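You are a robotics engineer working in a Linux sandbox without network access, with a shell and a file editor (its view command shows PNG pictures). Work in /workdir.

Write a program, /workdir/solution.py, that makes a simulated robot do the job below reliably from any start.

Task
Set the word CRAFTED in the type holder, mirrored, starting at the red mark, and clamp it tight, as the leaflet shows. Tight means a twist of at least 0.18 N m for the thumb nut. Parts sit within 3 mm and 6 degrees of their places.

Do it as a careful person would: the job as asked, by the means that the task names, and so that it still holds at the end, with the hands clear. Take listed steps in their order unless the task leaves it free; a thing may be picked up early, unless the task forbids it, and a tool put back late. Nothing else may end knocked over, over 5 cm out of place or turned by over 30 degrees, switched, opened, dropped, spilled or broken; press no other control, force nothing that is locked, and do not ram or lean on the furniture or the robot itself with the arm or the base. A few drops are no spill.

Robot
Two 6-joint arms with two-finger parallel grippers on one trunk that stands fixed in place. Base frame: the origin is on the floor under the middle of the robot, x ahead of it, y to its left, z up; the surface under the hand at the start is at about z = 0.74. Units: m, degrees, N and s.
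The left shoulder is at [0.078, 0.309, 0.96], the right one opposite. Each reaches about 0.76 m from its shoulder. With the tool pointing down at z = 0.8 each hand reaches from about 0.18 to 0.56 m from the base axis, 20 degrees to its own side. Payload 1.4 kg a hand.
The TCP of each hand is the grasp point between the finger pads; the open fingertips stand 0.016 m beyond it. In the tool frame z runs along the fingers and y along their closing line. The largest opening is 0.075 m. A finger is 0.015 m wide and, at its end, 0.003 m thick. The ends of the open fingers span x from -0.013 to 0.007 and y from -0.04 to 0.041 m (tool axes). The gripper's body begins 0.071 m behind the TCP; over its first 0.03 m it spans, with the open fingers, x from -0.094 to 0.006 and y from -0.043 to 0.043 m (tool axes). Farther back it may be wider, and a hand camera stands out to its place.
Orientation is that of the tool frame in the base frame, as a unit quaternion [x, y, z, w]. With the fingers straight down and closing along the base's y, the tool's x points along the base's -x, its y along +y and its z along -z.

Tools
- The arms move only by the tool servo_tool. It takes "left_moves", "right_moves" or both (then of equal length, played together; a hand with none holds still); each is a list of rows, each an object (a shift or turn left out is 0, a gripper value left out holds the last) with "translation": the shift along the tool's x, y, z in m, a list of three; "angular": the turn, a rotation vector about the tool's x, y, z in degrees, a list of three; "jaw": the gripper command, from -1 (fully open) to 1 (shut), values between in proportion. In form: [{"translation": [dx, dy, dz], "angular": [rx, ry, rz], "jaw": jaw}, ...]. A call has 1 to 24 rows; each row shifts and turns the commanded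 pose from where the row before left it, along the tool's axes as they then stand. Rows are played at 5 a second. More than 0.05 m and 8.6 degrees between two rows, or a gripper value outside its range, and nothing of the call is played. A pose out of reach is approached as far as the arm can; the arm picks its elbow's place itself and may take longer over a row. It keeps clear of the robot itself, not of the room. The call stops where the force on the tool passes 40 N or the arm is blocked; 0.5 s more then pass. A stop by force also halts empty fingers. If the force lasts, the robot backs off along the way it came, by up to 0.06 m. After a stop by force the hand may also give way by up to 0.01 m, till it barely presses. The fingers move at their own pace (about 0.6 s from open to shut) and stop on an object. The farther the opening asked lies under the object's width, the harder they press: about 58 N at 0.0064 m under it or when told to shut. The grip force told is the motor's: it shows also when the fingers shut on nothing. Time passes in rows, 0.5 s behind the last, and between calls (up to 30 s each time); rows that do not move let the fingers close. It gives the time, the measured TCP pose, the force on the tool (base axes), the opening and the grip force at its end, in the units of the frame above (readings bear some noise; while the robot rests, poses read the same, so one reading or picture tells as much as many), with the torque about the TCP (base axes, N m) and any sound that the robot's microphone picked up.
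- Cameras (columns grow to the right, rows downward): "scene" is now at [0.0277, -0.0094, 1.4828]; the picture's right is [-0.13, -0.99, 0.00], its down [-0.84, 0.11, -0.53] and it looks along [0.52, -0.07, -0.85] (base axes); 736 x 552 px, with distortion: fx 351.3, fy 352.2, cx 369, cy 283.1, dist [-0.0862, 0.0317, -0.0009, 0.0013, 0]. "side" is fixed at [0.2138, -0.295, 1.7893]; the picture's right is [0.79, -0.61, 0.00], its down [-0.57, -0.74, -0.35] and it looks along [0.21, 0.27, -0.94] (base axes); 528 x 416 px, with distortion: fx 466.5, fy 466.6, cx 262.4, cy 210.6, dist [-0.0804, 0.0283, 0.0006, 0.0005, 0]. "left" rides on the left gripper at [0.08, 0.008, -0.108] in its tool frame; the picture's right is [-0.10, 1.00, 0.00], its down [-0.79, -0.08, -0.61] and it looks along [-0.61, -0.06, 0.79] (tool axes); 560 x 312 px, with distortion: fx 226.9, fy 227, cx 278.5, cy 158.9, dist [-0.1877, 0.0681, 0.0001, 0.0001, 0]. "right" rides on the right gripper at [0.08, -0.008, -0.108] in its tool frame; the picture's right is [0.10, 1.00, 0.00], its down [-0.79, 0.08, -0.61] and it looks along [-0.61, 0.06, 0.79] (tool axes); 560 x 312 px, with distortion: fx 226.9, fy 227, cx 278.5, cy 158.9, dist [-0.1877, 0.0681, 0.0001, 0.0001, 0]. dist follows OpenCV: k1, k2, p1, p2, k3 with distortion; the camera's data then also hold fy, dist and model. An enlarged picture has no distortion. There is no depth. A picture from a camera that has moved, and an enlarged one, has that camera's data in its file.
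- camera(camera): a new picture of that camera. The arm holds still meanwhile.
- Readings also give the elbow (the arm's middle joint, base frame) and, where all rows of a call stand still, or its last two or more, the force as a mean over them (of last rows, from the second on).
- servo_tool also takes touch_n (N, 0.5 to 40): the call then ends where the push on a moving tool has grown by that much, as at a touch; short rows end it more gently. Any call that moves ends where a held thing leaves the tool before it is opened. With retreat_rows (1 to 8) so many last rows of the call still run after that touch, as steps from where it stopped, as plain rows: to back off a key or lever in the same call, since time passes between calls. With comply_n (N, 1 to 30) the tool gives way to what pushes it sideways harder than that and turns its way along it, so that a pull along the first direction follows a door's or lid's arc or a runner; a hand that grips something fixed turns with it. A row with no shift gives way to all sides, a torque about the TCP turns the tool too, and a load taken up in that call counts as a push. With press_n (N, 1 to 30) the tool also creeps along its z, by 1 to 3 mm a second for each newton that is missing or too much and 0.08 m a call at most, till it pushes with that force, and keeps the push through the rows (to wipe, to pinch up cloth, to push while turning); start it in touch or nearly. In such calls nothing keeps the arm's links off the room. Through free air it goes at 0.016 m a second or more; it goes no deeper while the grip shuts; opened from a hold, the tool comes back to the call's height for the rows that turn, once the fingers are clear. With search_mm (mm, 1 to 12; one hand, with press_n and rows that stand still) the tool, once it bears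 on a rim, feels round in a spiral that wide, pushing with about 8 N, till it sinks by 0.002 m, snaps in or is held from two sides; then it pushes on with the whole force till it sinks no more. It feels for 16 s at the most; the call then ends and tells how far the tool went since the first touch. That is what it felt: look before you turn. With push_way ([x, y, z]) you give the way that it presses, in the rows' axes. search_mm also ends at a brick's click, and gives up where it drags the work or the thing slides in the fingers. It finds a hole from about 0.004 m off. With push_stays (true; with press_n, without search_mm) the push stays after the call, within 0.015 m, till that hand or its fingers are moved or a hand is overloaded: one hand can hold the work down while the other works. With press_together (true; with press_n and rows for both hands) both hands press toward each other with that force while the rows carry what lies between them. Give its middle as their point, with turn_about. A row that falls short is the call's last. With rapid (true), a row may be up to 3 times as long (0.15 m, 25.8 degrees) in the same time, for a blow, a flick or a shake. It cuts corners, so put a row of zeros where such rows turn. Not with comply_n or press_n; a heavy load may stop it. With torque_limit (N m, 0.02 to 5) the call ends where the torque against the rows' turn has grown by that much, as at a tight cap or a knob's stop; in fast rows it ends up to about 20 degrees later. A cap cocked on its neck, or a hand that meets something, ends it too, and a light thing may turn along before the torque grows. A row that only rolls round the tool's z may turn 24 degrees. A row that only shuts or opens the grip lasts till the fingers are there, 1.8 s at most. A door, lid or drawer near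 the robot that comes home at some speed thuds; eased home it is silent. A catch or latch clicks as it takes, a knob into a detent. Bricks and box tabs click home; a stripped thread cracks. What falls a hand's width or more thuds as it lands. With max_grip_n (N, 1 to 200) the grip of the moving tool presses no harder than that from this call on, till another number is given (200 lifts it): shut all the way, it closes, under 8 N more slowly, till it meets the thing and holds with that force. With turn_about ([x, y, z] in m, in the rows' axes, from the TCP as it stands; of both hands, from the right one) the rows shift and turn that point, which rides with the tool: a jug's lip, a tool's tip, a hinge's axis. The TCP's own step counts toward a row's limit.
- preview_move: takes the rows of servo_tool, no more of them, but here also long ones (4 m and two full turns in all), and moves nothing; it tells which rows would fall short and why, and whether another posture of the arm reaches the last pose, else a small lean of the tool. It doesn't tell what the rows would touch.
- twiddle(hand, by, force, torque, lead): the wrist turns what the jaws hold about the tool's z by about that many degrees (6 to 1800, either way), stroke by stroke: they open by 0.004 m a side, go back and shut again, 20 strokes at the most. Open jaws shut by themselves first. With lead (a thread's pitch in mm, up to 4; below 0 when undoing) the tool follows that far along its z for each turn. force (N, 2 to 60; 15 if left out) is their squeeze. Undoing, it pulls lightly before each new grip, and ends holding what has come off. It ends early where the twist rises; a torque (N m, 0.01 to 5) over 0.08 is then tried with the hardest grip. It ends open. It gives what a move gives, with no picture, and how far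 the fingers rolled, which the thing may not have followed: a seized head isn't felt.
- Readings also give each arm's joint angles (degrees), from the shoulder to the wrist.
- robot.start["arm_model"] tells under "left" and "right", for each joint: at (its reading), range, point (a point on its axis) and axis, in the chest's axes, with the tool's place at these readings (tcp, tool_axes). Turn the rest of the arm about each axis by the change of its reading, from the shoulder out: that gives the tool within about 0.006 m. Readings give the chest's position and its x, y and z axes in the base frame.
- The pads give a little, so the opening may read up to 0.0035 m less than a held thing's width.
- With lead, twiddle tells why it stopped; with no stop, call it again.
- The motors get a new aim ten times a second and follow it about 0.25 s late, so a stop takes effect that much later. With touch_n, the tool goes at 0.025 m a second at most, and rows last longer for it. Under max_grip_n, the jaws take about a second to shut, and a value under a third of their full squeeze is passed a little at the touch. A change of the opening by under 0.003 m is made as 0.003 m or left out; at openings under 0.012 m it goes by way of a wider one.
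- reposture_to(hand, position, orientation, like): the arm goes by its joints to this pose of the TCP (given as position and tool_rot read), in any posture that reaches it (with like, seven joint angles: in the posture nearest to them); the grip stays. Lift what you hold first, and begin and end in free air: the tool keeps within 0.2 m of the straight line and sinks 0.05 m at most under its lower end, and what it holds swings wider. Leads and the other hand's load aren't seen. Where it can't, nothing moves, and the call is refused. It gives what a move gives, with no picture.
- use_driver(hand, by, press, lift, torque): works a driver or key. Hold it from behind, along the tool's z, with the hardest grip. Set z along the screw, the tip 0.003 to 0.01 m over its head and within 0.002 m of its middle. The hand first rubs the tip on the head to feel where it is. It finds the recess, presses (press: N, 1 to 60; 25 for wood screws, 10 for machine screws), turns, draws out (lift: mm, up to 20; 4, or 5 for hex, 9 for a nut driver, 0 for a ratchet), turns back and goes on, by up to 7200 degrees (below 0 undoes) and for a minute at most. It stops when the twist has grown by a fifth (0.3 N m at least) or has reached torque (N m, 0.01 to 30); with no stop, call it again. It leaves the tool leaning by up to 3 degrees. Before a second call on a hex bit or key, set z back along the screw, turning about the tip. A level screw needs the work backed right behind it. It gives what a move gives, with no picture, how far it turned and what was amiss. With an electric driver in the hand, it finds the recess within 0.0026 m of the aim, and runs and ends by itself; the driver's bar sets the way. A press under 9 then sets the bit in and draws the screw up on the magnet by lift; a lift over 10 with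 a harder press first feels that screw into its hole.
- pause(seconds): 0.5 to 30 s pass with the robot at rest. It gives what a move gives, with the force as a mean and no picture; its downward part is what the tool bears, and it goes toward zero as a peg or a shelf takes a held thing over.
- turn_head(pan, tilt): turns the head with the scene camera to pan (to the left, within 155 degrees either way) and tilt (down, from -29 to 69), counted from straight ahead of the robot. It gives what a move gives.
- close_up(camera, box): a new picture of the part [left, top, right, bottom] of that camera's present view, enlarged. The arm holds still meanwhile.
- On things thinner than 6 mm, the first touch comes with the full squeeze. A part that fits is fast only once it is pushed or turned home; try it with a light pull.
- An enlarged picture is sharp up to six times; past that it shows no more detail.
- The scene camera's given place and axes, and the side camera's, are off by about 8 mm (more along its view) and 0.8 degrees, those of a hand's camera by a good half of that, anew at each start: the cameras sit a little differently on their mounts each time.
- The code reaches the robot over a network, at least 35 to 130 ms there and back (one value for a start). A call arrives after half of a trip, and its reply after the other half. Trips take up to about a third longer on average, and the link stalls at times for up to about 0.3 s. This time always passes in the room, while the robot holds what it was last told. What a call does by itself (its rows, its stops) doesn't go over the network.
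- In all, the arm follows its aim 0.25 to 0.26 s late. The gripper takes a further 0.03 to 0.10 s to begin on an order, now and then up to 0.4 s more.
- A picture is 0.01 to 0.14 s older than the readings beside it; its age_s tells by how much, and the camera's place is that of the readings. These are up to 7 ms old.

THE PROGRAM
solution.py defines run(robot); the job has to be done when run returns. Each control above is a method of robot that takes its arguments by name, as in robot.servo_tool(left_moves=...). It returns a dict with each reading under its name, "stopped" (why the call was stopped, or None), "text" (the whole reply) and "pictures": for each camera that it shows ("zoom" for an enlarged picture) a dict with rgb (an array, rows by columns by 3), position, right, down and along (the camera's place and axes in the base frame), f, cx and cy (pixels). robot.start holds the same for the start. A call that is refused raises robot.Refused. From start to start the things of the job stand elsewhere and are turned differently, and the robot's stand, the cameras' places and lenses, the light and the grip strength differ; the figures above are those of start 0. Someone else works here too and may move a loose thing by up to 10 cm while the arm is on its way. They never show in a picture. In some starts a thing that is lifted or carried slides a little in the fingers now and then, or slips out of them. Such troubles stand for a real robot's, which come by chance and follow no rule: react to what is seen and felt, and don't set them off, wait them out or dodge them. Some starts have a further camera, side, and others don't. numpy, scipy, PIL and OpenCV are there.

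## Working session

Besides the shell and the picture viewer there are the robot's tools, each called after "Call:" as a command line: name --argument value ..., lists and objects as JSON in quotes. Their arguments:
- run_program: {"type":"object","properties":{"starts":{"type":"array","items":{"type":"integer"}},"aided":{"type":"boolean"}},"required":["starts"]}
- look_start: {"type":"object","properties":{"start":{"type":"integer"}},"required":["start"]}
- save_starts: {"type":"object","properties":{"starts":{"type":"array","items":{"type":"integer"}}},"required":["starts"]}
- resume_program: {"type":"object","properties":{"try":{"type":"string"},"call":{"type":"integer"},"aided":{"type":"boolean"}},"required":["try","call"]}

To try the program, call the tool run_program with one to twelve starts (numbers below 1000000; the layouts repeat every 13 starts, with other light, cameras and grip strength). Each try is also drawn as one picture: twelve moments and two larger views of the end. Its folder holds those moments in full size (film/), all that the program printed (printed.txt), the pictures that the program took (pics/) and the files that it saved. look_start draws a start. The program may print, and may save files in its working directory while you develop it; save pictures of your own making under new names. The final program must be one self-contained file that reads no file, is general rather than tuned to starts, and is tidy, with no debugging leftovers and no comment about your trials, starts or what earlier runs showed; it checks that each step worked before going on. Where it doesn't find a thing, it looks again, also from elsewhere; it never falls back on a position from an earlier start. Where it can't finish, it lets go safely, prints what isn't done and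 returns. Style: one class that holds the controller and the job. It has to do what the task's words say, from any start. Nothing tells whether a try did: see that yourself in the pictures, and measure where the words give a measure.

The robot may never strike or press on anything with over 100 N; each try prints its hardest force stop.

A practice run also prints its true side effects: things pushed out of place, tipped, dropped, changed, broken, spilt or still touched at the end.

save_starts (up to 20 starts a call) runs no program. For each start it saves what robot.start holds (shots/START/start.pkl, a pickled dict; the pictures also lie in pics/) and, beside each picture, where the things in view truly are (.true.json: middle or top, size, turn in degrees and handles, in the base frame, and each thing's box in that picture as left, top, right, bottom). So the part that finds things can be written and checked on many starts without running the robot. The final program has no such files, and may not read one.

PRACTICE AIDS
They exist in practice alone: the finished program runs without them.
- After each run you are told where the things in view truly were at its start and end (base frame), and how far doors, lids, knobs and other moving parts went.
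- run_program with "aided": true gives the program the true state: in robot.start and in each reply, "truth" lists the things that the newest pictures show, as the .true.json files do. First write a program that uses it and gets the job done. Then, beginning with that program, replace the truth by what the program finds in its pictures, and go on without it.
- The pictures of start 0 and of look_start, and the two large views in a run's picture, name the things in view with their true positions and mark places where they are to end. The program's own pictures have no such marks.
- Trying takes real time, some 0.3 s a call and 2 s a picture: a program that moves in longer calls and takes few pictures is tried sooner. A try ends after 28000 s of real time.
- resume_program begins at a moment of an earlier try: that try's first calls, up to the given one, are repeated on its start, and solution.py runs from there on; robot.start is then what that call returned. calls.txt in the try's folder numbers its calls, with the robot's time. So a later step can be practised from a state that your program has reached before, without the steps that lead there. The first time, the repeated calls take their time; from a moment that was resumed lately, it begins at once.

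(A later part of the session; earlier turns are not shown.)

```bash
cd /workdir && ls && wc -l src/* && cat build.py && cat mk.sh
```

```text
__pycache__
a.txt
all.py
arm.pkl
b.txt
base0.py
build.py
dev.py
ed.py
exp.py
exp_drop.py
exp_drop2.py
exp_full.py
exp_plate.tpl
exp_res.py
exp_res.tpl
exp_tmp.py
final.py
gl.pkl
he.pkl
kin0.py
lg.sh
m1.py
m2.py
m3.py
m4.py
m5.py
m6.py
m7.py
m8.py
m9.py
mk.sh
mkp.sh
mkr.sh
mon.txt
mont.py
pics
plot.py
runs
shots
solution.py
src
src_v1
src_v2
src_v3
src_v4
start0
t1.py
t10.py
t11.py
t12.py
t13.py
t14.py
t15.py
t16.py
t2.py
t3.py
t4.py
t5.py
t6.py
t7.py
t8.py
t9.py
t_plan.py
t_survey.py
tru.py
v1.py
v2.py
v3.py
v4.py
v5.py
vw.py
   319 src/a_geom.py
   110 src/b_parts.py
   182 src/c_find.py
   212 src/d_arm.py
   337 src/e_job.py
   332 src/f_survey.py
   149 src/g_plan.py
   344 src/h_hands.py
     4 src/head.txt
   181 src/z_dev.py
  2170 total
"""Builds final.py: the sources without the development notes."""
import ast, glob, sys
text = open('src/head.txt').read() + "".join(open(f).read() for f in sorted(glob.glob('src/[a-y]_*.py')))
lines = [l for l in text.split("\n") if not l.strip().startswith(("self.note(", "self.note2("))]
text = "\n".join(lines).rstrip("\n") + "\n\n\ndef run(robot):\n    Typesetter(robot).work()\n"
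ast.parse(text)
open('final.py', 'w').write(text)
print(len(lines), "lines; longest", max(map(len, lines)))
#!/bin/sh
cat src/[a-y]_*.py src/z_dev.py ${1:-exp.py} > solution.py
python3 -m py_compile solution.py
```

```bash
cd /workdir && cat src/head.txt src/a_geom.py src/b_parts.py
```

```text
"""Sets the word CRAFTED, mirrored, in the type holder and clamps it with the plate and the two thumb nuts.

The head's camera finds the parts; the hands' cameras correct the arms' errors before each grip and each placing.
"""
from contextlib import suppress
from functools import cache, lru_cache
from itertools import product
from types import SimpleNamespace as Record

import cv2
import numpy as np
from numpy.lib.stride_tricks import sliding_window_view
from scipy.linalg import block_diag
from scipy.ndimage import gaussian_filter1d
from scipy.spatial import ConvexHull
from scipy.spatial.transform import Rotation

MM = 0.001
UP = np.array([0.0, 0.0, 1.0])


# ---------------------------------------------------------------- poses

def pose(p=(0, 0, 0), R=None):
    T = np.eye(4)
    T[:3, 3] = p
    if R is not None:
        T[:3, :3] = R
    return T


def turn(axis, degrees):
    axis = np.eye(3)["xyz".index(axis)] if isinstance(axis, str) else unit(axis)
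    return Rotation.from_rotvec(axis * np.radians(degrees)).as_matrix()


def flat(p, yaw):
    return pose(p, turn("z", yaw))


def inv(T):
    return pose(-T[:3, :3].T @ T[:3, 3], T[:3, :3].T)


def apply(T, points):
    return np.asarray(points, float) @ T[:3, :3].T + T[:3, 3]


def placed(poses, points):
    """The points as each of an array of poses places them."""
    return poses[..., None, :3, 3] + points @ np.swapaxes(poses[..., :3, :3], -1, -2)


def shifted(T, by):
    return pose(by) @ T


def unit(v):
    v = np.asarray(v, float)
    return v / np.maximum(np.linalg.norm(v, axis=-1, keepdims=True), 1e-12)


def wrap(degrees, period=360.0):
    return (degrees + period / 2) % period - period / 2


def heading(v):
    return float(np.degrees(np.arctan2(v[1], v[0])))


def yaw_of(T):
    return heading(T[:3, 0])


def lean_of(T):
    return float(np.degrees(np.arccos(np.clip(T[2, 2], -1, 1))))


def rotvec(R):
    return Rotation.from_matrix(R).as_rotvec()


def gap(A, B):
    """Shift (m) and turn (rad), in the base axes, that lead from pose A to pose B."""
    return np.r_[B[:3, 3] - A[:3, 3], rotvec(B[:3, :3] @ A[:3, :3].T)]


def nudged(T, twist):
    return pose(T[:3, 3] + twist[:3], Rotation.from_rotvec(twist[3:]).as_matrix() @ T[:3, :3])


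def apart(A, B):
    """Distance in the table's plane between two poses or points."""
    a, b = (np.asarray(v)[:2, 3] if np.ndim(v) == 2 else np.asarray(v)[:2] for v in (A, B))
    return float(np.linalg.norm(a - b))


# ---------------------------------------------------------------- shapes

def slab(x0, x1, y0, y1, z):
    return [(x, y, z) for x in (x0, x1) for y in (y0, y1)]


def box(x0, x1, y0, y1, z0, z1):
    return slab(x0, x1, y0, y1, z0) + slab(x0, x1, y0, y1, z1)


def ring(x, y, z, r, n=24):
    return [(x + r * np.cos(a), y + r * np.sin(a), z) for a in np.arange(n) * 2 * np.pi / n]


def loop(points):
    return [(p, q) for p, q in zip(points, list(points[1:]) + [points[0]])]


def planes_of(corners):
    return np.unique(ConvexHull(np.array(corners, float)).equations.round(6), axis=0) * [1, 1, 1, MM]


def shape(solids, marks=(), step=1.0, tones=None, creases=True, veils=()):
    """A rigid thing made of convex solids (corner lists, mm), with points sampled on its edges.

    Marks are further lines on its surface, veils are solids that only hide what lies behind them.
    Solids of one tone show no edge where they are flush.
    """
    lines = []
    for corners in solids:
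        hull = ConvexHull(np.array(corners, float))
        for i, others in enumerate(hull.neighbors):
            for k, j in enumerate(others):
                if i < j and hull.equations[i, :3] @ hull.equations[j, :3] < 0.9999:
                    lines.append((*hull.points[np.delete(hull.simplices[i], k)], False))
    lines += [(np.array(p, float), np.array(q, float), True) for p, q in marks]
    points, tangents, marked = [], [], []
    for p, q, mark in lines:
        n = int(round(np.linalg.norm(q - p) / step + 0.2 * mark))
        points += [p + (q - p) * (i + 0.5) / n for i in range(n)]
        tangents += [unit(q - p)] * n
        marked += [mark] * n
    hulls = [planes_of(corners) for corners in [*solids, *veils]]
    corners = np.concatenate([np.array(c, float) for c in [*solids, *veils]]) * MM
    return Record(hulls=hulls, tones=tones or [0] * len(hulls), corners=corners, creases=creases,
                  points=np.array(points) * MM, tangents=np.array(tangents), marked=np.array(marked))


def joined(parts):
    """One shape out of several (shape, pose) parts."""
    hulls = [planes @ inv(T) for form, T in parts for planes in form.hulls]
    tones = [tone + 10 * k for k, (form, _) in enumerate(parts) for tone in form.tones]
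    columns = zip(*[(apply(T, form.corners), apply(T, form.points), form.tangents @ T[:3, :3].T, form.marked) for form, T in parts])
    corners, points, tangents, marked = map(np.concatenate, columns)
    return Record(hulls=hulls, tones=tones, corners=corners, creases=True, points=points, tangents=tangents, marked=marked)


def cast(form, T, origin, rays, margin=0.0):
    """Distance, surface normal and tone where each ray first meets the shape."""
    origin, rays = apply(inv(T), origin), rays @ T[:3, :3]
    depth, normal, tone = np.full(len(rays), np.inf), np.zeros((len(rays), 3)), np.full(len(rays), -1)
    for planes, colour in zip(form.hulls, form.tones):
        slope = rays @ planes[:, :3].T
        slope[np.abs(slope) < 1e-9] = 1e-9
        t = -(planes[:, :3] @ origin + planes[:, 3] - margin) / slope
        entries = np.where(slope < 0, t, -np.inf)
        enter, leave = entries.max(1), np.where(slope > 0, t, np.inf).min(1)
        hit = (enter < leave) & (enter > 0) & (enter < depth)
        depth[hit], normal[hit], tone[hit] = enter[hit], planes[entries.argmax(1)[hit], :3], colour
    return depth, normal, tone


# ---------------------------------------------------------------- pictures

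def camera_pose(picture):
    axes = np.column_stack([picture[k] for k in ("right", "down", "along")])
    return pose(picture["position"], Rotation.from_matrix(axes).as_matrix())


def view_of(picture, T):
    """An enlarged picture (no distortion) taken from camera pose T."""
    rgb = np.asarray(picture["rgb"], np.float32)
    soft = cv2.GaussianBlur(np.sqrt(rgb + 6), (0, 0), 0.9)
    gx, gy = (cv2.Sobel(soft, cv2.CV_32F, *order, scale=0.125) for order in ((1, 0), (0, 1)))
    grain = float(np.median(np.sqrt((gx ** 2).sum(2))))
    return Record(rgb=rgb, soft=soft, gx=gx, gy=gy, grain=grain, T=T, f=float(picture["f"]),
                  centre=np.array([picture["cx"], picture["cy"]], float), size=np.array(rgb.shape[1::-1]))


def project(view, points):
    local = apply(inv(view.T), points)
    return view.centre + view.f * local[..., :2] / np.maximum(local[..., 2:], 0.01)


def rays_of(view, pixels):
    xy = (np.asarray(pixels, float) - view.centre) / view.f
    return unit(np.concatenate([xy, np.ones_like(xy[..., :1])], -1)) @ view.T[:3, :3].T


def on_plane(view, pixels, z):
    rays = rays_of(view, pixels)
    return view.T[:3, 3] + rays * (z - view.T[2, 3]) / rays[..., 2:]


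def inside(view, pixels, border=2):
    return np.all((pixels > border) & (pixels < view.size - 1 - border), -1)


def sample(image, pixels):
    grid = np.asarray(pixels, np.float32)
    flat_grid = grid.reshape(len(grid), -1, 2)
    values = cv2.remap(image, flat_grid[..., 0], flat_grid[..., 1], cv2.INTER_LINEAR, borderMode=cv2.BORDER_REPLICATE)
    return values.reshape(grid.shape[:-1] + image.shape[2:])


def edge_pixels(view, T, points, tangents):
    """Pixels of a shape's edge points, and the edges' normals in the picture."""
    world = apply(T, points)
    pixels = project(view, world)
    along = unit(project(view, world + 1e-4 * tangents @ T[:3, :3].T) - pixels)
    return world, pixels, along[:, ::-1] * [-1, 1]


def visible_edges(view, form, T, covers=()):
    """Indices of the edge points that show in the view; covers are (shape, pose) pairs that may hide them."""
    world, pixels, normals = edge_pixels(view, T, form.points, form.tangents)
    keep = np.flatnonzero(inside(view, pixels, 4) & (apply(inv(view.T), world)[:, 2] > 0.03))
    eye = view.T[:3, 3]
    pixels, normals, distance = pixels[keep], normals[keep], np.linalg.norm(world[keep] - eye, axis=1)
    straight = rays_of(view, pixels)
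    shows = cast(form, T, eye, straight, -0.03 * MM)[0] > distance - 0.3 * MM
    for other, place in covers:
        shows &= cast(other, place, eye, straight, 0.6 * MM)[0] > distance - 2 * MM
    (d1, n1, t1), (d2, n2, t2) = (cast(form, T, eye, rays_of(view, pixels + s * normals)) for s in (-0.6, 0.6))
    step = np.abs(np.minimum(d1, 9) - np.minimum(d2, 9)) > 1.5 * MM + 6 * distance / view.f
    differs = (t1 != t2) | form.creases & (((n1 * n2).sum(1) < 0.87) & (t1 >= 0) | step)
    shows &= differs | form.marked[keep]
    return keep[shows][np.sort(np.unique(np.round(pixels[shows] / 2) @ [1, 4096], return_index=True)[1])]


def balance(normals):
    """Weights of edge points that keep one direction from outvoting the others."""
    weights = 1 / (((normals @ normals[::len(normals) // 100 + 1].T) ** 8).mean(1) + 0.1)
    return weights / weights.sum()


def edge_strength(view, pixels, normals):
    """From 0 to 1: how clearly the picture has an edge of that direction at each pixel."""
    gx, gy = sample(view.gx, pixels), sample(view.gy, pixels)
    nx, ny = (normals[:, k].reshape((-1,) + (1,) * (gx.ndim - 1)) for k in (0, 1))
    across, along = ((gx * nx + gy * ny) ** 2).sum(-1), ((gy * nx - gx * ny) ** 2).sum(-1)
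    return across / (across + 6 * along + (3.5 * view.grain + 0.04) ** 2) * inside(view, pixels, 1)


def best_shift(view, form, T, covers, reach):
    """Slide the shape's edges over the picture by up to reach (m); gives the score and the moved pose."""
    chosen = visible_edges(view, form, T, covers)
    if len(chosen) < 12:
        return 0.0, T
    chosen = chosen[::len(chosen) // 250 + 1]
    world, pixels, normals = edge_pixels(view, T, form.points[chosen], form.tangents[chosen])
    scale = np.median(apply(inv(view.T), world)[:, 2]) / view.f
    radius = reach / scale
    offsets = np.linspace(-radius, radius, 2 * min(int(radius / 1.5) + 1, 40) + 1)
    grid = np.stack(np.meshgrid(offsets, offsets), -1)
    score = np.tensordot(balance(normals), edge_strength(view, pixels[:, None, None] + grid, normals), 1)
    score = cv2.GaussianBlur(score.astype(np.float32), (0, 0), 0.8) * (1 - 0.08 * (grid ** 2).sum(-1) / radius ** 2)
    best = np.unravel_index(score.argmax(), score.shape)
    return float(score[best]), shifted(T, view.T[:3, :2] @ grid[best] * scale)


def edge_offsets(view, pixels, normals, reach):
    """For each edge point, how far along its normal the picture's edge lies, and how clear it is."""
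    steps = np.arange(-reach - 1, reach + 1.1, 0.5)
    along = normals[:, ::-1] * [1, -1]
    line = pixels[:, None] + normals[:, None] * steps[:, None]
    profile = sum(sample(view.soft, line + k * along[:, None]) for k in (-2, 0, 2)) / 3
    slope = np.linalg.norm(gaussian_filter1d(profile, 0.8, axis=1, order=1, mode="nearest"), axis=2) * 2
    clear = slope ** 2 / (slope ** 2 + (2.5 * view.grain + 0.03) ** 2)
    peak = (slope[:, 1:-1] >= slope[:, :-2]) & (slope[:, 1:-1] > slope[:, 2:])
    merit = peak * (clear * slope ** 0.3)[:, 1:-1] * np.exp(-0.5 * (steps[1:-1] / (0.6 * reach)) ** 2)
    rows, best = np.arange(len(pixels)), merit.argmax(1) + 1
    before, at, after = (slope[rows, best + k] for k in (-1, 0, 1))
    fine = np.clip(0.5 * (before - after) / np.minimum(before - 2 * at + after, -1e-9), -1, 1)
    return steps[best] + 0.5 * fine, clear[rows, best] * (merit.max(1) > 0)


def refine(sights, T, prior, spread, covers=(), reaches=(8, 6, 4, 3, 2, 2)):
    """Fit a rigid group to the edges in pictures; each sight is a view and its (shape, pose in the group) parts.

    prior is the expected pose and spread its uncertainty: a 6 x 6 covariance of gap(prior, T).
    """
    stiffness = np.linalg.inv(spread)
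    support, count, information = 0.0, 0, stiffness
    for round_, reach in enumerate(reaches):
        if round_ % 3 == 0:
            chosen = [(view, form, place, visible_edges(view, form, T @ place, list(covers) + [
                (other, T @ at) for other, at in parts if at is not place])) for view, parts in sights for form, place in parts]
        rows, offsets, weights, directions = [], [], [], []
        for view, form, place, index in chosen:
            if len(index):
                world, pixels, normals = edge_pixels(view, T @ place, form.points[index], form.tangents[index])
                offset, clear = edge_offsets(view, pixels, normals, reach)
                depth = apply(inv(view.T), world)[:, 2:]
                pull = np.c_[normals * view.f, -((pixels - view.centre) * normals).sum(1)] / depth @ view.T[:3, :3].T
                rows.append(np.c_[pull, np.cross(world - T[:3, 3], pull)])
                offsets.append(offset)
                weights.append(clear)
                directions.append(normals)
        if not rows:
            break
        J, offset, clear, normals = map(np.concatenate, (rows, offsets, weights, directions))
        twist, back = np.zeros(6), gap(T, prior)
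        for scale in (1.0, 0.6, 0.4, 0.3, 0.3):
            weight = clear / (1 + ((offset - J @ twist) / (scale * reach)) ** 2) ** 2
            weight *= min(1.0, 150 / len(offset)) / (0.35 * reach) ** 2
            information = J.T @ (J * weight[:, None]) + stiffness
            twist = np.linalg.solve(information, J.T @ (weight * offset) + stiffness @ back)
        T = nudged(T, twist)
        support, count = float(clear * np.exp(-0.5 * ((offset - J @ twist) / 0.8) ** 2) @ balance(normals)), len(offset)
    return Record(T=T, support=support, count=count, spread=np.linalg.inv(information))


def spread_of(shift, degrees):
    """Covariance of a pose from its uncertainty in place (m) and in turn, each one number or one for each base axis."""
    return np.diag(np.r_[np.broadcast_to(shift, 3), np.radians(np.broadcast_to(degrees, 3))] ** 2)


# ---------------------------------------------------------------- the parts (mm)

TABLE = 0.74
BOARD, RAILS = 0.006, 0.008
WORD = "CRAFTED"
SPACER = "spacer"
ROW = [*WORD, SPACER]
WIDTHS = {"C": 14.7, "R": 15.1, "A": 16.7, "F": 12.1, "T": 14.3, "E": 12.6, "D": 15.8, "P": 13.4, "G": 16.1,
          SPACER: 12.0, "brass": 14.5}
HOLDER_END, HOLDER_TOP, SLOT_END, SLOT_FLOOR, STUD_AT, STUD_TOP = 115.15, 21.5, 58.1, 10.0, 97.2, 36.0
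PLATE_LENGTH = 0.2244
PLATE_SEAT, PLATE_TOP, THREAD_START, NUT_HEIGHT = 22.0, 26.0, 32.0, 11.0
FLOORS = TABLE + np.array([0.0008, BOARD + 0.0013, HOLDER_TOP * MM + 0.0013])
NUT_OVER = pose([0, 0, NUT_HEIGHT * MM], turn("x", 180))


def bend(x, y, rx, ry, start, end, n=9):
    """Points on a slightly squared ellipse."""
    angles = np.radians(np.linspace(start, end, n))
    c, s = np.cos(angles), np.sin(angles)
    r = (np.abs(c) ** 2.25 + np.abs(s) ** 2.25) ** (-1 / 2.25)
    return list(zip(x + rx * r * c, y + ry * r * s))


def glyph_outlines():
    """The raised faces as they look from above: mirrored. Outlines run anticlockwise, holes clockwise."""
    return {
        "C": [bend(-0.1, 0, 6.2, 6.4, -155, 151, 24) + bend(-0.3, 0, 3.5, 4.3, 146, -150, 18)],
        "G": [bend(0, 0, 7, 6.4, -145, 154, 24) + bend(-0.1, 0, 4.1, 4.3, 150, -135, 18)
              + [(-4.1, -1.8), (-0.6, -1.8), (-0.6, 0.3), (-6.8, 0.3), (-6.8, -3.7)]],
        "R": [[(6.35, -6.3), (6.35, 6.3)] + bend(-1, 2.6, 4.7, 3.7, 90, 248) + [(-6.3, -6.3), (-3, -6.3), (0.3, -1.45), (3.45, -1.45), (3.45, -6.3)],
              [(3.45, 4.15), (3.45, 0.6)] + bend(-0.3, 2.4, 2.4, 1.78, 270, 90, 7)],
        "P": [[(5.5, -6.3), (5.5, 6.3)] + bend(-0.6, 2.22, 4.9, 4.08, 90, 270) + [(2.65, -1.85), (2.65, -6.3)],
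              [(2.65, 4.2), (2.65, 0.2)] + bend(-0.1, 2.2, 2.6, 2, 270, 90, 7)],
        "D": [[(6.7, -6.3), (6.7, 6.3)] + bend(0.9, 0, 7.6, 6.3, 90, 270, 13),
              [(3.85, 4.2), (3.85, -4.2)] + bend(0.9, 0, 4.6, 4.2, 270, 90, 11)],
        "A": [[(7.1, -6.3), (1.7, 6.3), (-1.7, 6.3), (-7.1, -6.3), (-4.2, -6.3), (-2.95, -3.1), (2.95, -3.1), (4.2, -6.3)],
              [(2.2, -1.1), (-2.2, -1.1), (0, 4.3)]],
        "F": [[(4.9, -6.3), (4.9, 6.3), (-4.9, 6.3), (-4.9, 4.2), (2.05, 4.2), (2.05, 0.4), (-4.7, 0.4), (-4.7, -1.7), (2.05, -1.7), (2.05, -6.3)]],
        "E": [[(5.15, -6.3), (5.15, 6.3), (-4.8, 6.3), (-4.8, 4.2), (2.45, 4.2), (2.45, 1.15), (-4.3, 1.15), (-4.3, -0.95), (2.45, -0.95),
               (2.45, -4.2), (-5.15, -4.2), (-5.15, -6.3)]],
        "T": [[(1.45, -6.3), (1.45, 4.2), (5.9, 4.2), (5.9, 6.3), (-5.9, 6.3), (-5.9, 4.2), (-1.45, 4.2), (-1.45, -6.3)]],
    }


GLYPHS = glyph_outlines()


def packed(name):
    """A piece's pose in the holder when the row is pushed up to the red mark."""
    before = sum(WIDTHS[other] for other in ROW[:ROW.index(name)])
    return pose(np.array([SLOT_END - before - WIDTHS[name] / 2, 0, SLOT_FLOOR]) * MM)


@cache
def piece_shape(name, width=None):
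    """A letter or the spacer: x along the row, y away from the reader, z up from its foot."""
    x, top = (width or WIDTHS[name]) / 2, 25.0 if name == SPACER else 27.0
    foot = slab(1 - x, x - 1, -9, 9, 0) + box(-x, x, -10, 10, 1, 12)
    body = box(-x, x, -8, 8, 12, top - 0.8) + slab(0.8 - x, x - 0.8, -7.2, 7.2, top)
    outlines = GLYPHS.get(name, [])
    marks = [line for outline in outlines for line in loop([(u, v, 30) for u, v in outline])]
    veils = [] if name == SPACER else [box(1.4 - x, x - 1.4, -6.2, 6.2, top, 29.6)]
    return shape([foot, body], marks, 0.7, veils=veils)


@cache
def holder_shape():
    """x runs along the slot towards the red mark."""
    solids = [box(-HOLDER_END, HOLDER_END, -30, 30, 2, SLOT_FLOOR)]
    for s in (-1, 1):
        section = ((10.3, SLOT_FLOOR), (10.3, HOLDER_TOP - 1), (11.3, HOLDER_TOP), (30, HOLDER_TOP), (30, SLOT_FLOOR))
        solids += [box(s * SLOT_END, s * HOLDER_END, -30, 30, SLOT_FLOOR, HOLDER_TOP),
                   [(x, s * y, z) for x in (-SLOT_END, SLOT_END) for y, z in section]]
    studs = [ring(x, 0, HOLDER_TOP, 3, 16) + ring(x, 0, STUD_TOP - 0.6, 3, 16) + ring(x, 0, STUD_TOP, 2.4, 16) for x in (-STUD_AT, STUD_AT)]
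    seams = loop([(x * HOLDER_END, y * 30, SLOT_FLOOR + 0.4) for x, y in ((-1, -1), (1, -1), (1, 1), (-1, 1))])
    return shape(solids + studs + [box(44, 62, -32, -20.6, 2, 22.6)], seams, 1.5, [0] * 5 + [1, 1, 2])


@cache
def plate_shape():
    solids = [box(-58.9, 58.9, s * 8.85, s * 19, 0.15, 3.85) for s in (-1, 1)]
    outline = [(58.9, -19), (58.9, 19)] + bend(106.7, 13.5, 5.5, 5.5, 0, 90, 5) + bend(106.7, -13.5, 5.5, 5.5, -90, 0, 5)
    solids += [[(s * x, y, z) for x, y in outline for z in (0.15, 3.85)] for s in (-1, 1)]
    return shape(solids, loop(ring(STUD_AT, 0, 3.9, 3.4, 20)) + loop(ring(-STUD_AT, 0, 3.9, 3.4, 20)), 1.5)


@cache
def nut_shape():
    rings = [ring(0, 0, z, r, 48) for z, r in ((0, 12.4), (0.8, 13.2), (NUT_HEIGHT - 0.8, 13.2), (NUT_HEIGHT, 12.4))]
    return shape([sum(rings, [])], loop(ring(0, 0, NUT_HEIGHT, 4.05, 24)) + loop(ring(0, 0, 0, 4.05, 24)))


@lru_cache(64)
def finger_shape(opening):
    """Both fingers in the tool frame; only their outline near the tips is used for fitting."""
    solids = []
    for s in (-1, 1):
        def section(x, z, inner, outer):
            return [(x, s * (opening / 2 + y), z) for y in (inner, outer)]
        tip = section(4.8, 15, 0.1, 3.1) + section(0, 16.5, 0.1, 3.1) + section(-9.8, 11.65, 0.1, 3.1)
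        middle = section(-28.6, -13.7, 0.35, 7.5) + section(6.5, -13.7, 0.35, 7.5)
        root = section(6.5, -30, 4.3, 14.5) + section(-50, -30, 4.3, 14.5)
        solids += [tip + middle, middle + root, root + section(6.5, -71, 5, 25) + section(-90, -71, 5, 25)]
    form = shape(solids, step=0.7, creases=False)
    near = form.points[:, 2] > -29 * MM
    form.points, form.tangents, form.marked = form.points[near], form.tangents[near], form.marked[near]
    return form
```

```bash
cd /workdir && cat src/c_find.py src/d_arm.py
```

```text
# ---------------------------------------------------------------- finding things in the head's pictures

PATCH = 0.5 * MM
FACE_ANGLES = np.arange(0, 360, 6)
STANCES = {"upright": np.eye(3), "side": turn("y", 90), "front": turn("y", 98) @ turn("z", 90), "head": turn("y", 180)}
LYING = ("side", "front")


def thing(name, form, T, stance="upright", doubt=spread_of([0.0015, 0.0015, 0.0007], [0.2, 0.2, 2.5]), support=0.0):
    """Something in the room.

    doubt is the covariance of its pose, tried lists the names that were found not to fit it, and the fingertips stay above floor.
    """
    return Record(identity=object(), name=name, form=form, T=T, stance=stance, doubt=doubt, support=support, sure=False, tried=[], floor=FLOORS[0])


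def kinds_of(name):
    """The ways in which a thing may rest, as (name, shape, stance). A letter that doesn't stand is just a brass piece of its width."""
    if name == "nut":
        return [(name, nut_shape(), stance) for stance in ("upright", "side")]
    fallen = ("brass", piece_shape("brass", WIDTHS[name])) if name in GLYPHS else (name, piece_shape(name))
    return [(name, piece_shape(name), "upright")] + [(*fallen, stance) for stance in (*LYING, "head")]


def block(name, outline, height, slant=(0, 0)):
    """An obstacle over an outline on the table (m); its top may be shifted by slant."""
    corners = [(*(p + np.multiply(k, slant)), TABLE + k * height) for p in outline for k in (0, 1)]
    corners = np.array(corners) / MM
    return thing(name, Record(hulls=[planes_of(corners)], tones=[0], corners=corners * MM), pose())


def middle_of(item):
    corners = item.form.corners
    return apply(item.T, (corners.min(0) + corners.max(0)) / 2)


def resting(form, stance, place, yaw):
    """The pose of a shape that rests with its middle over a place on the ground."""
    R = turn("z", yaw) @ stance
    middle = R @ (form.corners.min(0) + form.corners.max(0)) / 2
    return pose([place[0] - middle[0], place[1] - middle[1], place[2] - (form.corners @ R[2]).min()], R)


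def materials(view, cloth):
    """Masks of what the picture shows, told by each pixel's colour beside that of the table's cloth."""
    level = np.log(cv2.GaussianBlur(view.rgb, (0, 0), 0.7) + 4) - np.log(cloth + 4)
    warm, cold = level[..., 0] - level[..., 1], level[..., 2] - level[..., 1]
    red = (warm > 0.65) & (cold > -0.35)
    return Record(green=(warm < 0.09) & (np.abs(cold) < 0.09), red=red, brass=(cold < -0.42) & ~red,
                  wood=(warm > 0.2) & (cold < -0.04) & (cold > -0.42) & ~red,
                  grey=(warm + cold > 0.15) & (cold > 0.03) & ~red, light=level[..., 1])


def morph(mask, operation, size):
    return cv2.morphologyEx(mask.astype(np.uint8), operation, cv2.getStructuringElement(cv2.MORPH_ELLIPSE, (size, size))) > 0


def blobs(mask, least=1):
    """The pixel lists of a mask's connected parts, the largest first."""
    count, labels, stats, _ = cv2.connectedComponentsWithStats(mask.astype(np.uint8))
    order = sorted(range(1, count), key=lambda k: -stats[k, 4])
    return [np.argwhere(labels == k)[:, ::-1].astype(float) for k in order if stats[k, 4] >= least]


def filled(view, pixels, margin=0):
    """The mask of the convex hull of some pixels, widened by margin."""
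    mask = np.zeros(view.rgb.shape[:2], np.uint8)
    cv2.fillConvexPoly(mask, cv2.convexHull(np.round(np.clip(pixels, -9000, 9000)).astype(np.int32)), 1)
    return morph(mask, cv2.MORPH_DILATE, 2 * margin + 1)


def silhouette(view, item, margin=0):
    return filled(view, project(view, apply(item.T, item.form.corners)), margin)


def oblong(view, pixels, z):
    """Middle, direction of the long side, length and corners of the rectangle around pixels at height z."""
    rectangle = cv2.minAreaRect((on_plane(view, pixels, z)[:, :2] / MM).astype(np.float32))
    middle, (a, b), angle = rectangle
    return Record(middle=np.array(middle) * MM, yaw=angle + 90 * (b > a), length=max(a, b) * MM, width=min(a, b) * MM,
                  corners=cv2.boxPoints(rectangle).astype(float) * MM)


def fit(view, form, T, spread, covers=(), reach=0.0, reaches=(5, 4, 3, 2, 2)):
    """Fit one shape to one picture, after a search within reach (m) if one is given."""
    start = best_shift(view, form, T, covers, reach)[1] if reach else T
    return refine([(view, [(form, pose())])], start, T, spread, covers, reaches)


def slopes(image):
    return np.stack([cv2.Sobel(image, cv2.CV_32F, *order, scale=0.125) for order in ((1, 0), (0, 1))])


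@cache
def face_patterns():
    """The brightness slopes of each letter's face at each angle, as rows of unit length."""
    rows = []
    for outlines in GLYPHS.values():
        for angle in FACE_ANGLES:
            mask = np.zeros((160, 160), np.uint8)
            corners = [np.array(outline) * MM @ turn("z", angle)[:2, :2].T * 4 / PATCH + 79.5 for outline in outlines]
            cv2.fillPoly(mask, [np.round(16 * c).astype(np.int32) for c in corners], 255, shift=4)
            face = cv2.resize(mask, (40, 40), interpolation=cv2.INTER_AREA).astype(np.float32)
            rows.append(unit(slopes(cv2.GaussianBlur(face, (0, 0), 0.8)).ravel()))
    return np.array(rows, np.float32)


def read_face(view, place, z, reach, expected=None):
    """The letter that best matches a face at height z within reach of a place, with its score, middle and yaw."""
    n = int(reach / PATCH)
    steps = (np.arange(-n - 20, n + 20) + 0.5) * PATCH
    x, y = np.meshgrid(place[0] + steps, place[1] + steps)
    soft = sample(view.soft, project(view, np.stack([x, y, np.full_like(x, z)], -1)))
    slope = slopes(soft[..., 1] - 0.3 * soft[..., 2])
    slope /= np.sqrt((slope ** 2).sum(0) + 0.25 ** 2)
    windows = sliding_window_view(slope, (2, 40, 40)).reshape((2 * n + 1) ** 2, -1)
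    scores = (face_patterns() @ windows.T).reshape(len(GLYPHS), len(FACE_ANGLES), 2 * n + 1, 2 * n + 1) / 20
    name, score = max(zip(GLYPHS, scores), key=lambda pair: pair[1].max() + 0.05 * (pair[0] == expected))
    angle, row, column = np.unravel_index(score.argmax(), score.shape)
    return Record(name=name, score=float(score.max()), yaw=FACE_ANGLES[angle], place=np.array(place[:2]) + (np.array([column, row]) - n) * PATCH)


def locate(view, form, T, spread, covers, reach, axis=UP):
    """The best fit of a shape near pose T; where the first try is poor, it is tried turned about an axis, nearer and farther."""
    size = np.ptp(form.corners, axis=0).max()
    swing, depth = min(np.degrees(0.006 / size), 10), unit(T[:3, 3] - view.T[:3, 3]) * reach / 3
    best = None
    for angle, nearer in ((0, 0), (1, 0), (-1, 0), (0, 1), (0, -1), (2, 0), (-2, 0), (1, 1), (-1, 1), (1, -1), (-1, -1)):
        start = nudged(T, np.r_[depth * nearer, np.radians(swing * angle) * np.asarray(axis)])
        start = best_shift(view, form, start, covers, reach)[1]
        found = refine([(view, [(form, pose())])], start, T, spread, covers, (9, 8, 6, 5, 4, 3, 2, 2))
        if best is None or found.support > best.support:
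            best = found
        if best.support > 0.66:
            break
    return best


def cloth_colour(view):
    """The colour of the table's cloth: the median of the greenest pixels."""
    rgb = cv2.GaussianBlur(view.rgb, (0, 0), 2)[::3, ::3].reshape(-1, 3)
    green = np.log((rgb[:, 1] + 4) ** 2 / (rgb[:, 0] + 4) ** 1.5 / (rgb[:, 2] + 4) ** 0.5)
    tint = np.log(rgb[:, 2] + 4) - np.log(rgb[:, 1] + 4)
    chosen = green > np.quantile(green, 0.85) - 0.04
    return np.median(rgb[chosen & (np.abs(tint - np.median(tint[chosen])) < 0.1)], 0)


def sight_of(view, closer):
    """A wide view sorted into materials, with the part that shows the table; closer takes a close view of a point."""
    seen = materials(view, cloth_colour(view))
    table = morph(filled(view, blobs(morph(seen.green, cv2.MORPH_OPEN, 5))[0]), cv2.MORPH_ERODE, 9)
    table &= on_plane(view, np.indices(table.shape)[::-1].transpose(1, 2, 0), TABLE)[..., 0] > 0.25
    return Record(view=view, materials=seen, table=table, closer=closer, close_views=[])


def dark_bars(sight, shortest, known=()):
    """Rectangles around the long dark things, leaving out the known ones."""
    seen = sight.materials
    dark = (seen.red | ~seen.green & ~seen.brass & (seen.light < -0.12)) & sight.table
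    for item in known:
        dark &= ~silhouette(sight.view, item, 3)
    bars = [oblong(sight.view, pixels, TABLE + 0.016) for pixels in blobs(morph(dark, cv2.MORPH_OPEN, 3), 2500 * shortest)]
    return [bar for bar in bars if shortest < bar.length < 0.3]


def close_view(sight, point):
    """A close view that shows the point well inside; a new one is only taken if none does."""
    for view in sight.close_views:
        if inside(view, project(view, point), 0.035 * view.f / np.linalg.norm(point - view.T[:3, 3])):
            return view
    sight.close_views.append(sight.closer(point))
    return sight.close_views[-1]


def differences(before, view):
    """Where a view differs from an earlier one of the same camera pose."""
    if before is None:
        return np.ones(view.rgb.shape[:2], bool)
    change = cv2.GaussianBlur(np.log(view.rgb + 12) - np.log(before.rgb + 12), (0, 0), 1.0)
    return np.abs(change - np.median(change, (0, 1))).max(2) > 0.11


# ---------------------------------------------------------------- the arms
# Joints, in degrees: swing, shoulder, elbow, wrist pitch, wrist side, roll.

ARM_BASES = {"left": (0.06, 0.3, 0), "right": (0.06, -0.3, 0)}
SHOULDER_OUT, UPPER_ARM, FOREARM, WRIST, HAND, HAND_OFFSET = 0.02, 0.264, 0.2523, 0.074, 0.1663, 0.044
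ELBOW_CROOK = np.radians(13.76)
JOINT_RANGE = np.array([(-100, -60, 20, -85, -84, -116), (100, 100, 165, 85, 84, 116)])
STRETCHED = 45
DOWN = np.diag([-1.0, 1.0, -1.0])

# Friction and play make a joint's end place depend on the way it came, so exact moves always end in these directions.
APPROACH = np.array([-1, 1, 1, -1, 1, 1])
BACK_OFF = np.array([1.3, 0, 1.5, 0, 1.8, 1.6])
LAG_ON, LAG_BACK = np.array([0.37, 1.6, 0.3, 1.1, 1.0, 0.7]), np.array([0.43, 1.9, 1.25, 1.35, 1.2, 0.9])
PLAY = np.array([0.185, 0, 0, 0, 0.175, 0.12])

# An arm's error: six joint offsets, a shift of its base, and a twist of the tool that holds only near the present posture.
LOCAL_DOUBT = spread_of(0.0025, 0.7)
ARM_DOUBT = block_diag(np.diag([2.0, 2, 2, 2.5, 2.5, 2]) ** 2, np.eye(3) * 0.01 ** 2, LOCAL_DOUBT)


def fk(base, q):
    swing, shoulder, elbow, wrist, side, roll = np.radians(q)
    out, left = np.array([np.cos(swing), np.sin(swing), 0]), np.array([-np.sin(swing), np.cos(swing), 0])
    fore, pitch = shoulder + elbow - ELBOW_CROOK, shoulder + elbow + wrist - np.pi / 2
    ahead, under = np.cos(pitch) * out - np.sin(pitch) * UP, -np.sin(pitch) * out - np.cos(pitch) * UP
    centre = (base + (SHOULDER_OUT + UPPER_ARM * np.sin(shoulder) + FOREARM * np.sin(fore)) * out
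              + (UPPER_ARM * np.cos(shoulder) + FOREARM * np.cos(fore)) * UP + WRIST * ahead)
    z, y0 = np.cos(side) * ahead + np.sin(side) * left, np.cos(side) * left - np.sin(side) * ahead
    x, y = np.cos(roll) * under + np.sin(roll) * y0, np.cos(roll) * y0 - np.sin(roll) * under
    return pose(centre + HAND * z + HAND_OFFSET * x, np.column_stack([x, y, z]))


def ik(base, T):
    """Joints for a pose or an array of poses; out of reach, the elbow comes out straight."""
    x, z = T[..., :3, 0], T[..., :3, 2]
    centre = T[..., :3, 3] - HAND * z - HAND_OFFSET * x - base
    swing = np.arctan2(centre[..., 1], centre[..., 0])
    out = np.stack([np.cos(swing), np.sin(swing), 0 * swing], -1)
    side = np.arcsin(np.clip((z * np.cross(UP, out)).sum(-1), -1, 1))
    pitch = np.arctan2(-z[..., 2], (z * out).sum(-1))
    r = np.hypot(centre[..., 0], centre[..., 1]) - SHOULDER_OUT - WRIST * np.cos(pitch)
    h = centre[..., 2] + WRIST * np.sin(pitch)
    fold = np.arccos(np.clip((r * r + h * h - UPPER_ARM ** 2 - FOREARM ** 2) / (2 * UPPER_ARM * FOREARM), -1, 1))
    shoulder = np.arctan2(r, h) - np.arctan2(FOREARM * np.sin(fold), UPPER_ARM + FOREARM * np.cos(fold))
    elbow = fold + ELBOW_CROOK
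    under = -np.sin(pitch)[..., None] * out - np.cos(pitch)[..., None] * UP
    roll = np.arctan2((np.cross(under, x) * z).sum(-1), (under * x).sum(-1))
    return np.degrees(np.stack([swing, shoulder, elbow, pitch - shoulder - elbow + np.pi / 2, side, roll], -1))


def jacobian(base, q):
    """The tool's twist for a degree of each joint."""
    T = fk(base, q)
    return np.column_stack([gap(T, fk(base, q + 0.01 * joint)) / 0.01 for joint in np.eye(6)])


def lifted(base, q, rise):
    """Joints that put the TCP straight above where q has it, by the shoulder and the wrist alone."""
    q = np.array(q, float)
    goal = fk(base, q)[:3, 3] + rise * UP
    for _ in range(3):
        at = fk(base, q)[:3, 3]
        moves = np.column_stack([fk(base, q + np.eye(6)[k])[:3, 3] - at for k in (1, 3)])
        q[[1, 3]] += np.linalg.lstsq(moves, goal - at, rcond=None)[0]
    q[3] = np.clip(q[3], -84, 84)
    return q


def strain(q):
    """A cost that grows as joints near their limits, and is infinite where they leave no room to work."""
    q = np.asarray(q)
    room = np.stack([q[..., 2] - 25, 150 - q[..., 2], 79 - np.abs(q[..., 3]), 78 - np.abs(q[..., 4]),
                     112 - np.abs(q[..., 5]), q[..., 1] + 25, 75 - np.abs(q[..., 0])], -1)
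    cost = np.maximum(1 - room / [25, 10, 10, 15, 15, 10, 10], 0) ** 2 @ [3.5, 1, 1, 1, 1, 1, 1]
    return np.where(room.min(-1) < 0, np.inf, cost)


def between(a, b, count):
    return [a + (b - a) * (i + 1) / count for i in range(count)]


def rows_to(arm, T):
    """Rows of servo_tool that lead the arm's commanded pose on to T, rounded as finely as the robot takes them."""
    way, rows = gap(arm.aim, T), []
    for left in range(int(max(np.linalg.norm(way[:3]) / 0.048, np.degrees(np.linalg.norm(way[3:])) / 8.4)) + 1, 0, -1):
        step = inv(arm.aim) @ nudged(arm.aim, gap(arm.aim, T) / left)
        shift, spin = step[:3, 3].round(4), np.degrees(rotvec(step[:3, :3])).round(2)
        arm.aim = arm.aim @ pose(shift, Rotation.from_rotvec(np.radians(spin)).as_matrix())
        rows.append({"translation": shift.tolist(), "angular": spin.tolist()})
    return rows


def jaw_for(opening):
    return float(np.clip(1 - opening / 0.038, -1, 1))


@lru_cache(1024)
def hand_turn(yaw, tilt):
    """The tool's axes with its closing line level: pointing down, tipped by tilt towards the heading yaw."""
    return turn("z", yaw) @ turn("y", -tilt) @ DOWN


def finger_face(step):
    """Points (x, z in mm) that fill the side view of a finger up to the gripper's body."""
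    outline = np.array([(6.5, -71), (6.5, 8), (4.8, 15), (0, 16.5), (-9.8, 11.65), (-28.6, -13.7), (-94, -71)], np.float32)
    rim = [p + (q - p) * k for p, q in loop(outline) for k in np.arange(0, 1, step / np.linalg.norm(q - p))]
    grid = [(x, z) for x in np.arange(-30, 7, step) for z in np.arange(-14, 16, step)]
    return np.array(rim + [p for p in grid if cv2.pointPolygonTest(outline, p, False) > 0], float)


PAD = finger_face(1.0) * MM


@lru_cache(64)
def hand_points(opening_mm):
    """Points on the fingers, and on the gripper's body and the camera, in the tool frame."""
    face = finger_face(5.0)
    thickness = np.interp(face[:, 1], [-54, -30, -13.7, 16.5], [24.5, 14.5, 7.5, 3.1])
    fingers = [np.column_stack([face[:, 0], s * (opening_mm / 2 + k * thickness), face[:, 1]]) for s in (-1, 1) for k in (0, 1)]
    body = [(x, y, z) for x, z in ((-94, -71), (-94, -101), (6, -71)) for y in range(-44, 45, 11)]
    camera = [(x, y, z) for x, z in ((69, -116), (80, -108), (91, -99), (100, -110), (108, -122)) for y in range(-24, 25, 12)]
    wrist = [point for z in (-140, -200) for point in ring(-44, 0, z, 40, 8)]
    return np.concatenate(fingers) * MM, np.array(body + camera + wrist) * MM


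def clearance(points, obstacles):
    """The least distance from each set of points (last axis but one) to the obstacles, up to 0.03 m."""
    low, high = points.min(-2), points.max(-2)
    least = np.full(points.shape[:-2], 0.03)
    for item in obstacles:
        corners = apply(item.T, item.form.corners)
        near = np.all((low < corners.max(0) + 0.03) & (high > corners.min(0) - 0.03), -1)
        local = apply(inv(item.T), points[near])
        close = np.all((local > item.form.corners.min(0) - 0.03) & (local < item.form.corners.max(0) + 0.03), -1)
        distance = np.full(close.shape, 0.03)
        distance[close] = np.min([(local[close] @ planes[:, :3].T + planes[:, 3]).max(-1) for planes in item.form.hulls], 0)
        least[near] = np.minimum(least[near], distance.min(-1))
    return least


def grip_pose(place, yaw, tilt, low, high, front=None, back=None):
    """The tool's pose with the fingertips down to height low on a thing that reaches up to high.

    What the pads cover is centred over place; or, along the heading, it ends at front or begins at back from there.
    """
    R = hand_turn(0, tilt)
    ahead, up = PAD @ R[0, [0, 2]], PAD @ R[2, [0, 2]]
    covered = ahead[up - up.min() < high - low]
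    shift = front - covered.max() if front is not None else back - covered.min() if back is not None else -covered.mean()
    return flat([place[0], place[1], low - up.min()], yaw) @ pose([shift, 0, 0], R)


def bearing(item):
    """The heading that a thing's grips are counted from: towards its head if it lies, else its x."""
    return heading(item.T[:3, 2]) if item.stance in LYING else yaw_of(item.T)


def is_round(item):
    """Whether a thing can be gripped alike from every heading."""
    return item.name == "nut" and item.stance not in LYING


def grip_on(item, swivel, tilt):
    """The tool's pose on a thing. The pads stay clear of a piece's side that meets its neighbour; far away, the tips alone take it."""
    corners, yaw = apply(item.T, item.form.corners), bearing(item) + swivel
    foot, top = corners[:, 2].min(), corners[:, 2].max()
    if item.stance in LYING:
        free, low = (0.0025, 0.0064) if item.name == "nut" else (0.0135, 0.0035)
        edge = {0: {"back": free}, 180: {"front": -free}}.get(swivel)
        return grip_pose(item.T[:3, 3] if edge else middle_of(item), yaw, tilt, max(foot + low, item.floor), top, **edge or {})
    if item.name not in WIDTHS:
        middle, (low, high) = middle_of(item), (-0.003, 0.0055) if item.name == "nut" else (-0.0045, 0.002)
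        return grip_pose(middle, yaw, tilt, max(middle[2] + low, item.floor), max(middle[2], item.floor) + high)
    side = (WIDTHS[item.name] / 2 - 1) * MM
    edge = {"front": 0.0055} if tilt > STRETCHED else {0: {"front": side}, 180: {"back": -side}}.get(swivel, {})
    return grip_pose(middle_of(item), yaw, tilt, foot + np.interp(tilt, [STRETCHED, 55], [0.0148, 0.0193]), min(top, foot + 0.027), **edge)


def plate_grip(plate, swivel, tilt, cant, along):
    """The tool's pose on the plate, some way along it from its middle, and canted about its length to gain reach."""
    middle = middle_of(plate)
    place = middle + along * plate.T[:3, 0] - 0.15 * MM * abs(cant) * UP
    return pose(place, turn(plate.T[:3, 0], cant)) @ shifted(grip_on(plate, swivel, tilt), -middle)


def width_across(item, tool):
    """The least and the greatest width that the jaws may find on a thing."""
    corners = item.form.corners
    if item.name in WIDTHS:
        corners = corners[corners[:, 2] > 0.0125] if abs(item.T[:3, 2] @ tool[:3, 1]) < 0.1 else corners
    span = np.ptp(apply(item.T, corners) @ tool[:3, 1])
    square = is_round(item) or np.abs(item.T[:3, :3].T @ tool[:3, 1]).max() > 0.985
    doubt = 0.0025 * (item.name == "brass")
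    return (span if square else 0.012) - doubt, span + doubt


def hold_on(item, tool):
    """A thing's pose in the tool frame once the pads have centred it and turned it square."""
    middle = middle_of(item)
    across = item.T[:3, np.abs(item.T[:3, :3].T @ tool[:3, 1]).argmax()]
    angle = wrap(heading(tool[:3, 1]) - heading(across), 180) * (not is_round(item))
    return shifted(inv(tool) @ flat(middle, angle) @ shifted(item.T, -middle), [0, -apply(inv(tool), middle)[1], 0])


def set_down_pose(form, hold, place, yaw, tilt):
    """The tool's pose that rests a held shape on the table at a place."""
    tool = pose(R=hand_turn(yaw, tilt))
    corners = apply(tool @ hold, form.corners)
    return shifted(tool, [*(place - corners.mean(0)[:2]), TABLE - corners[:, 2].min()])
```

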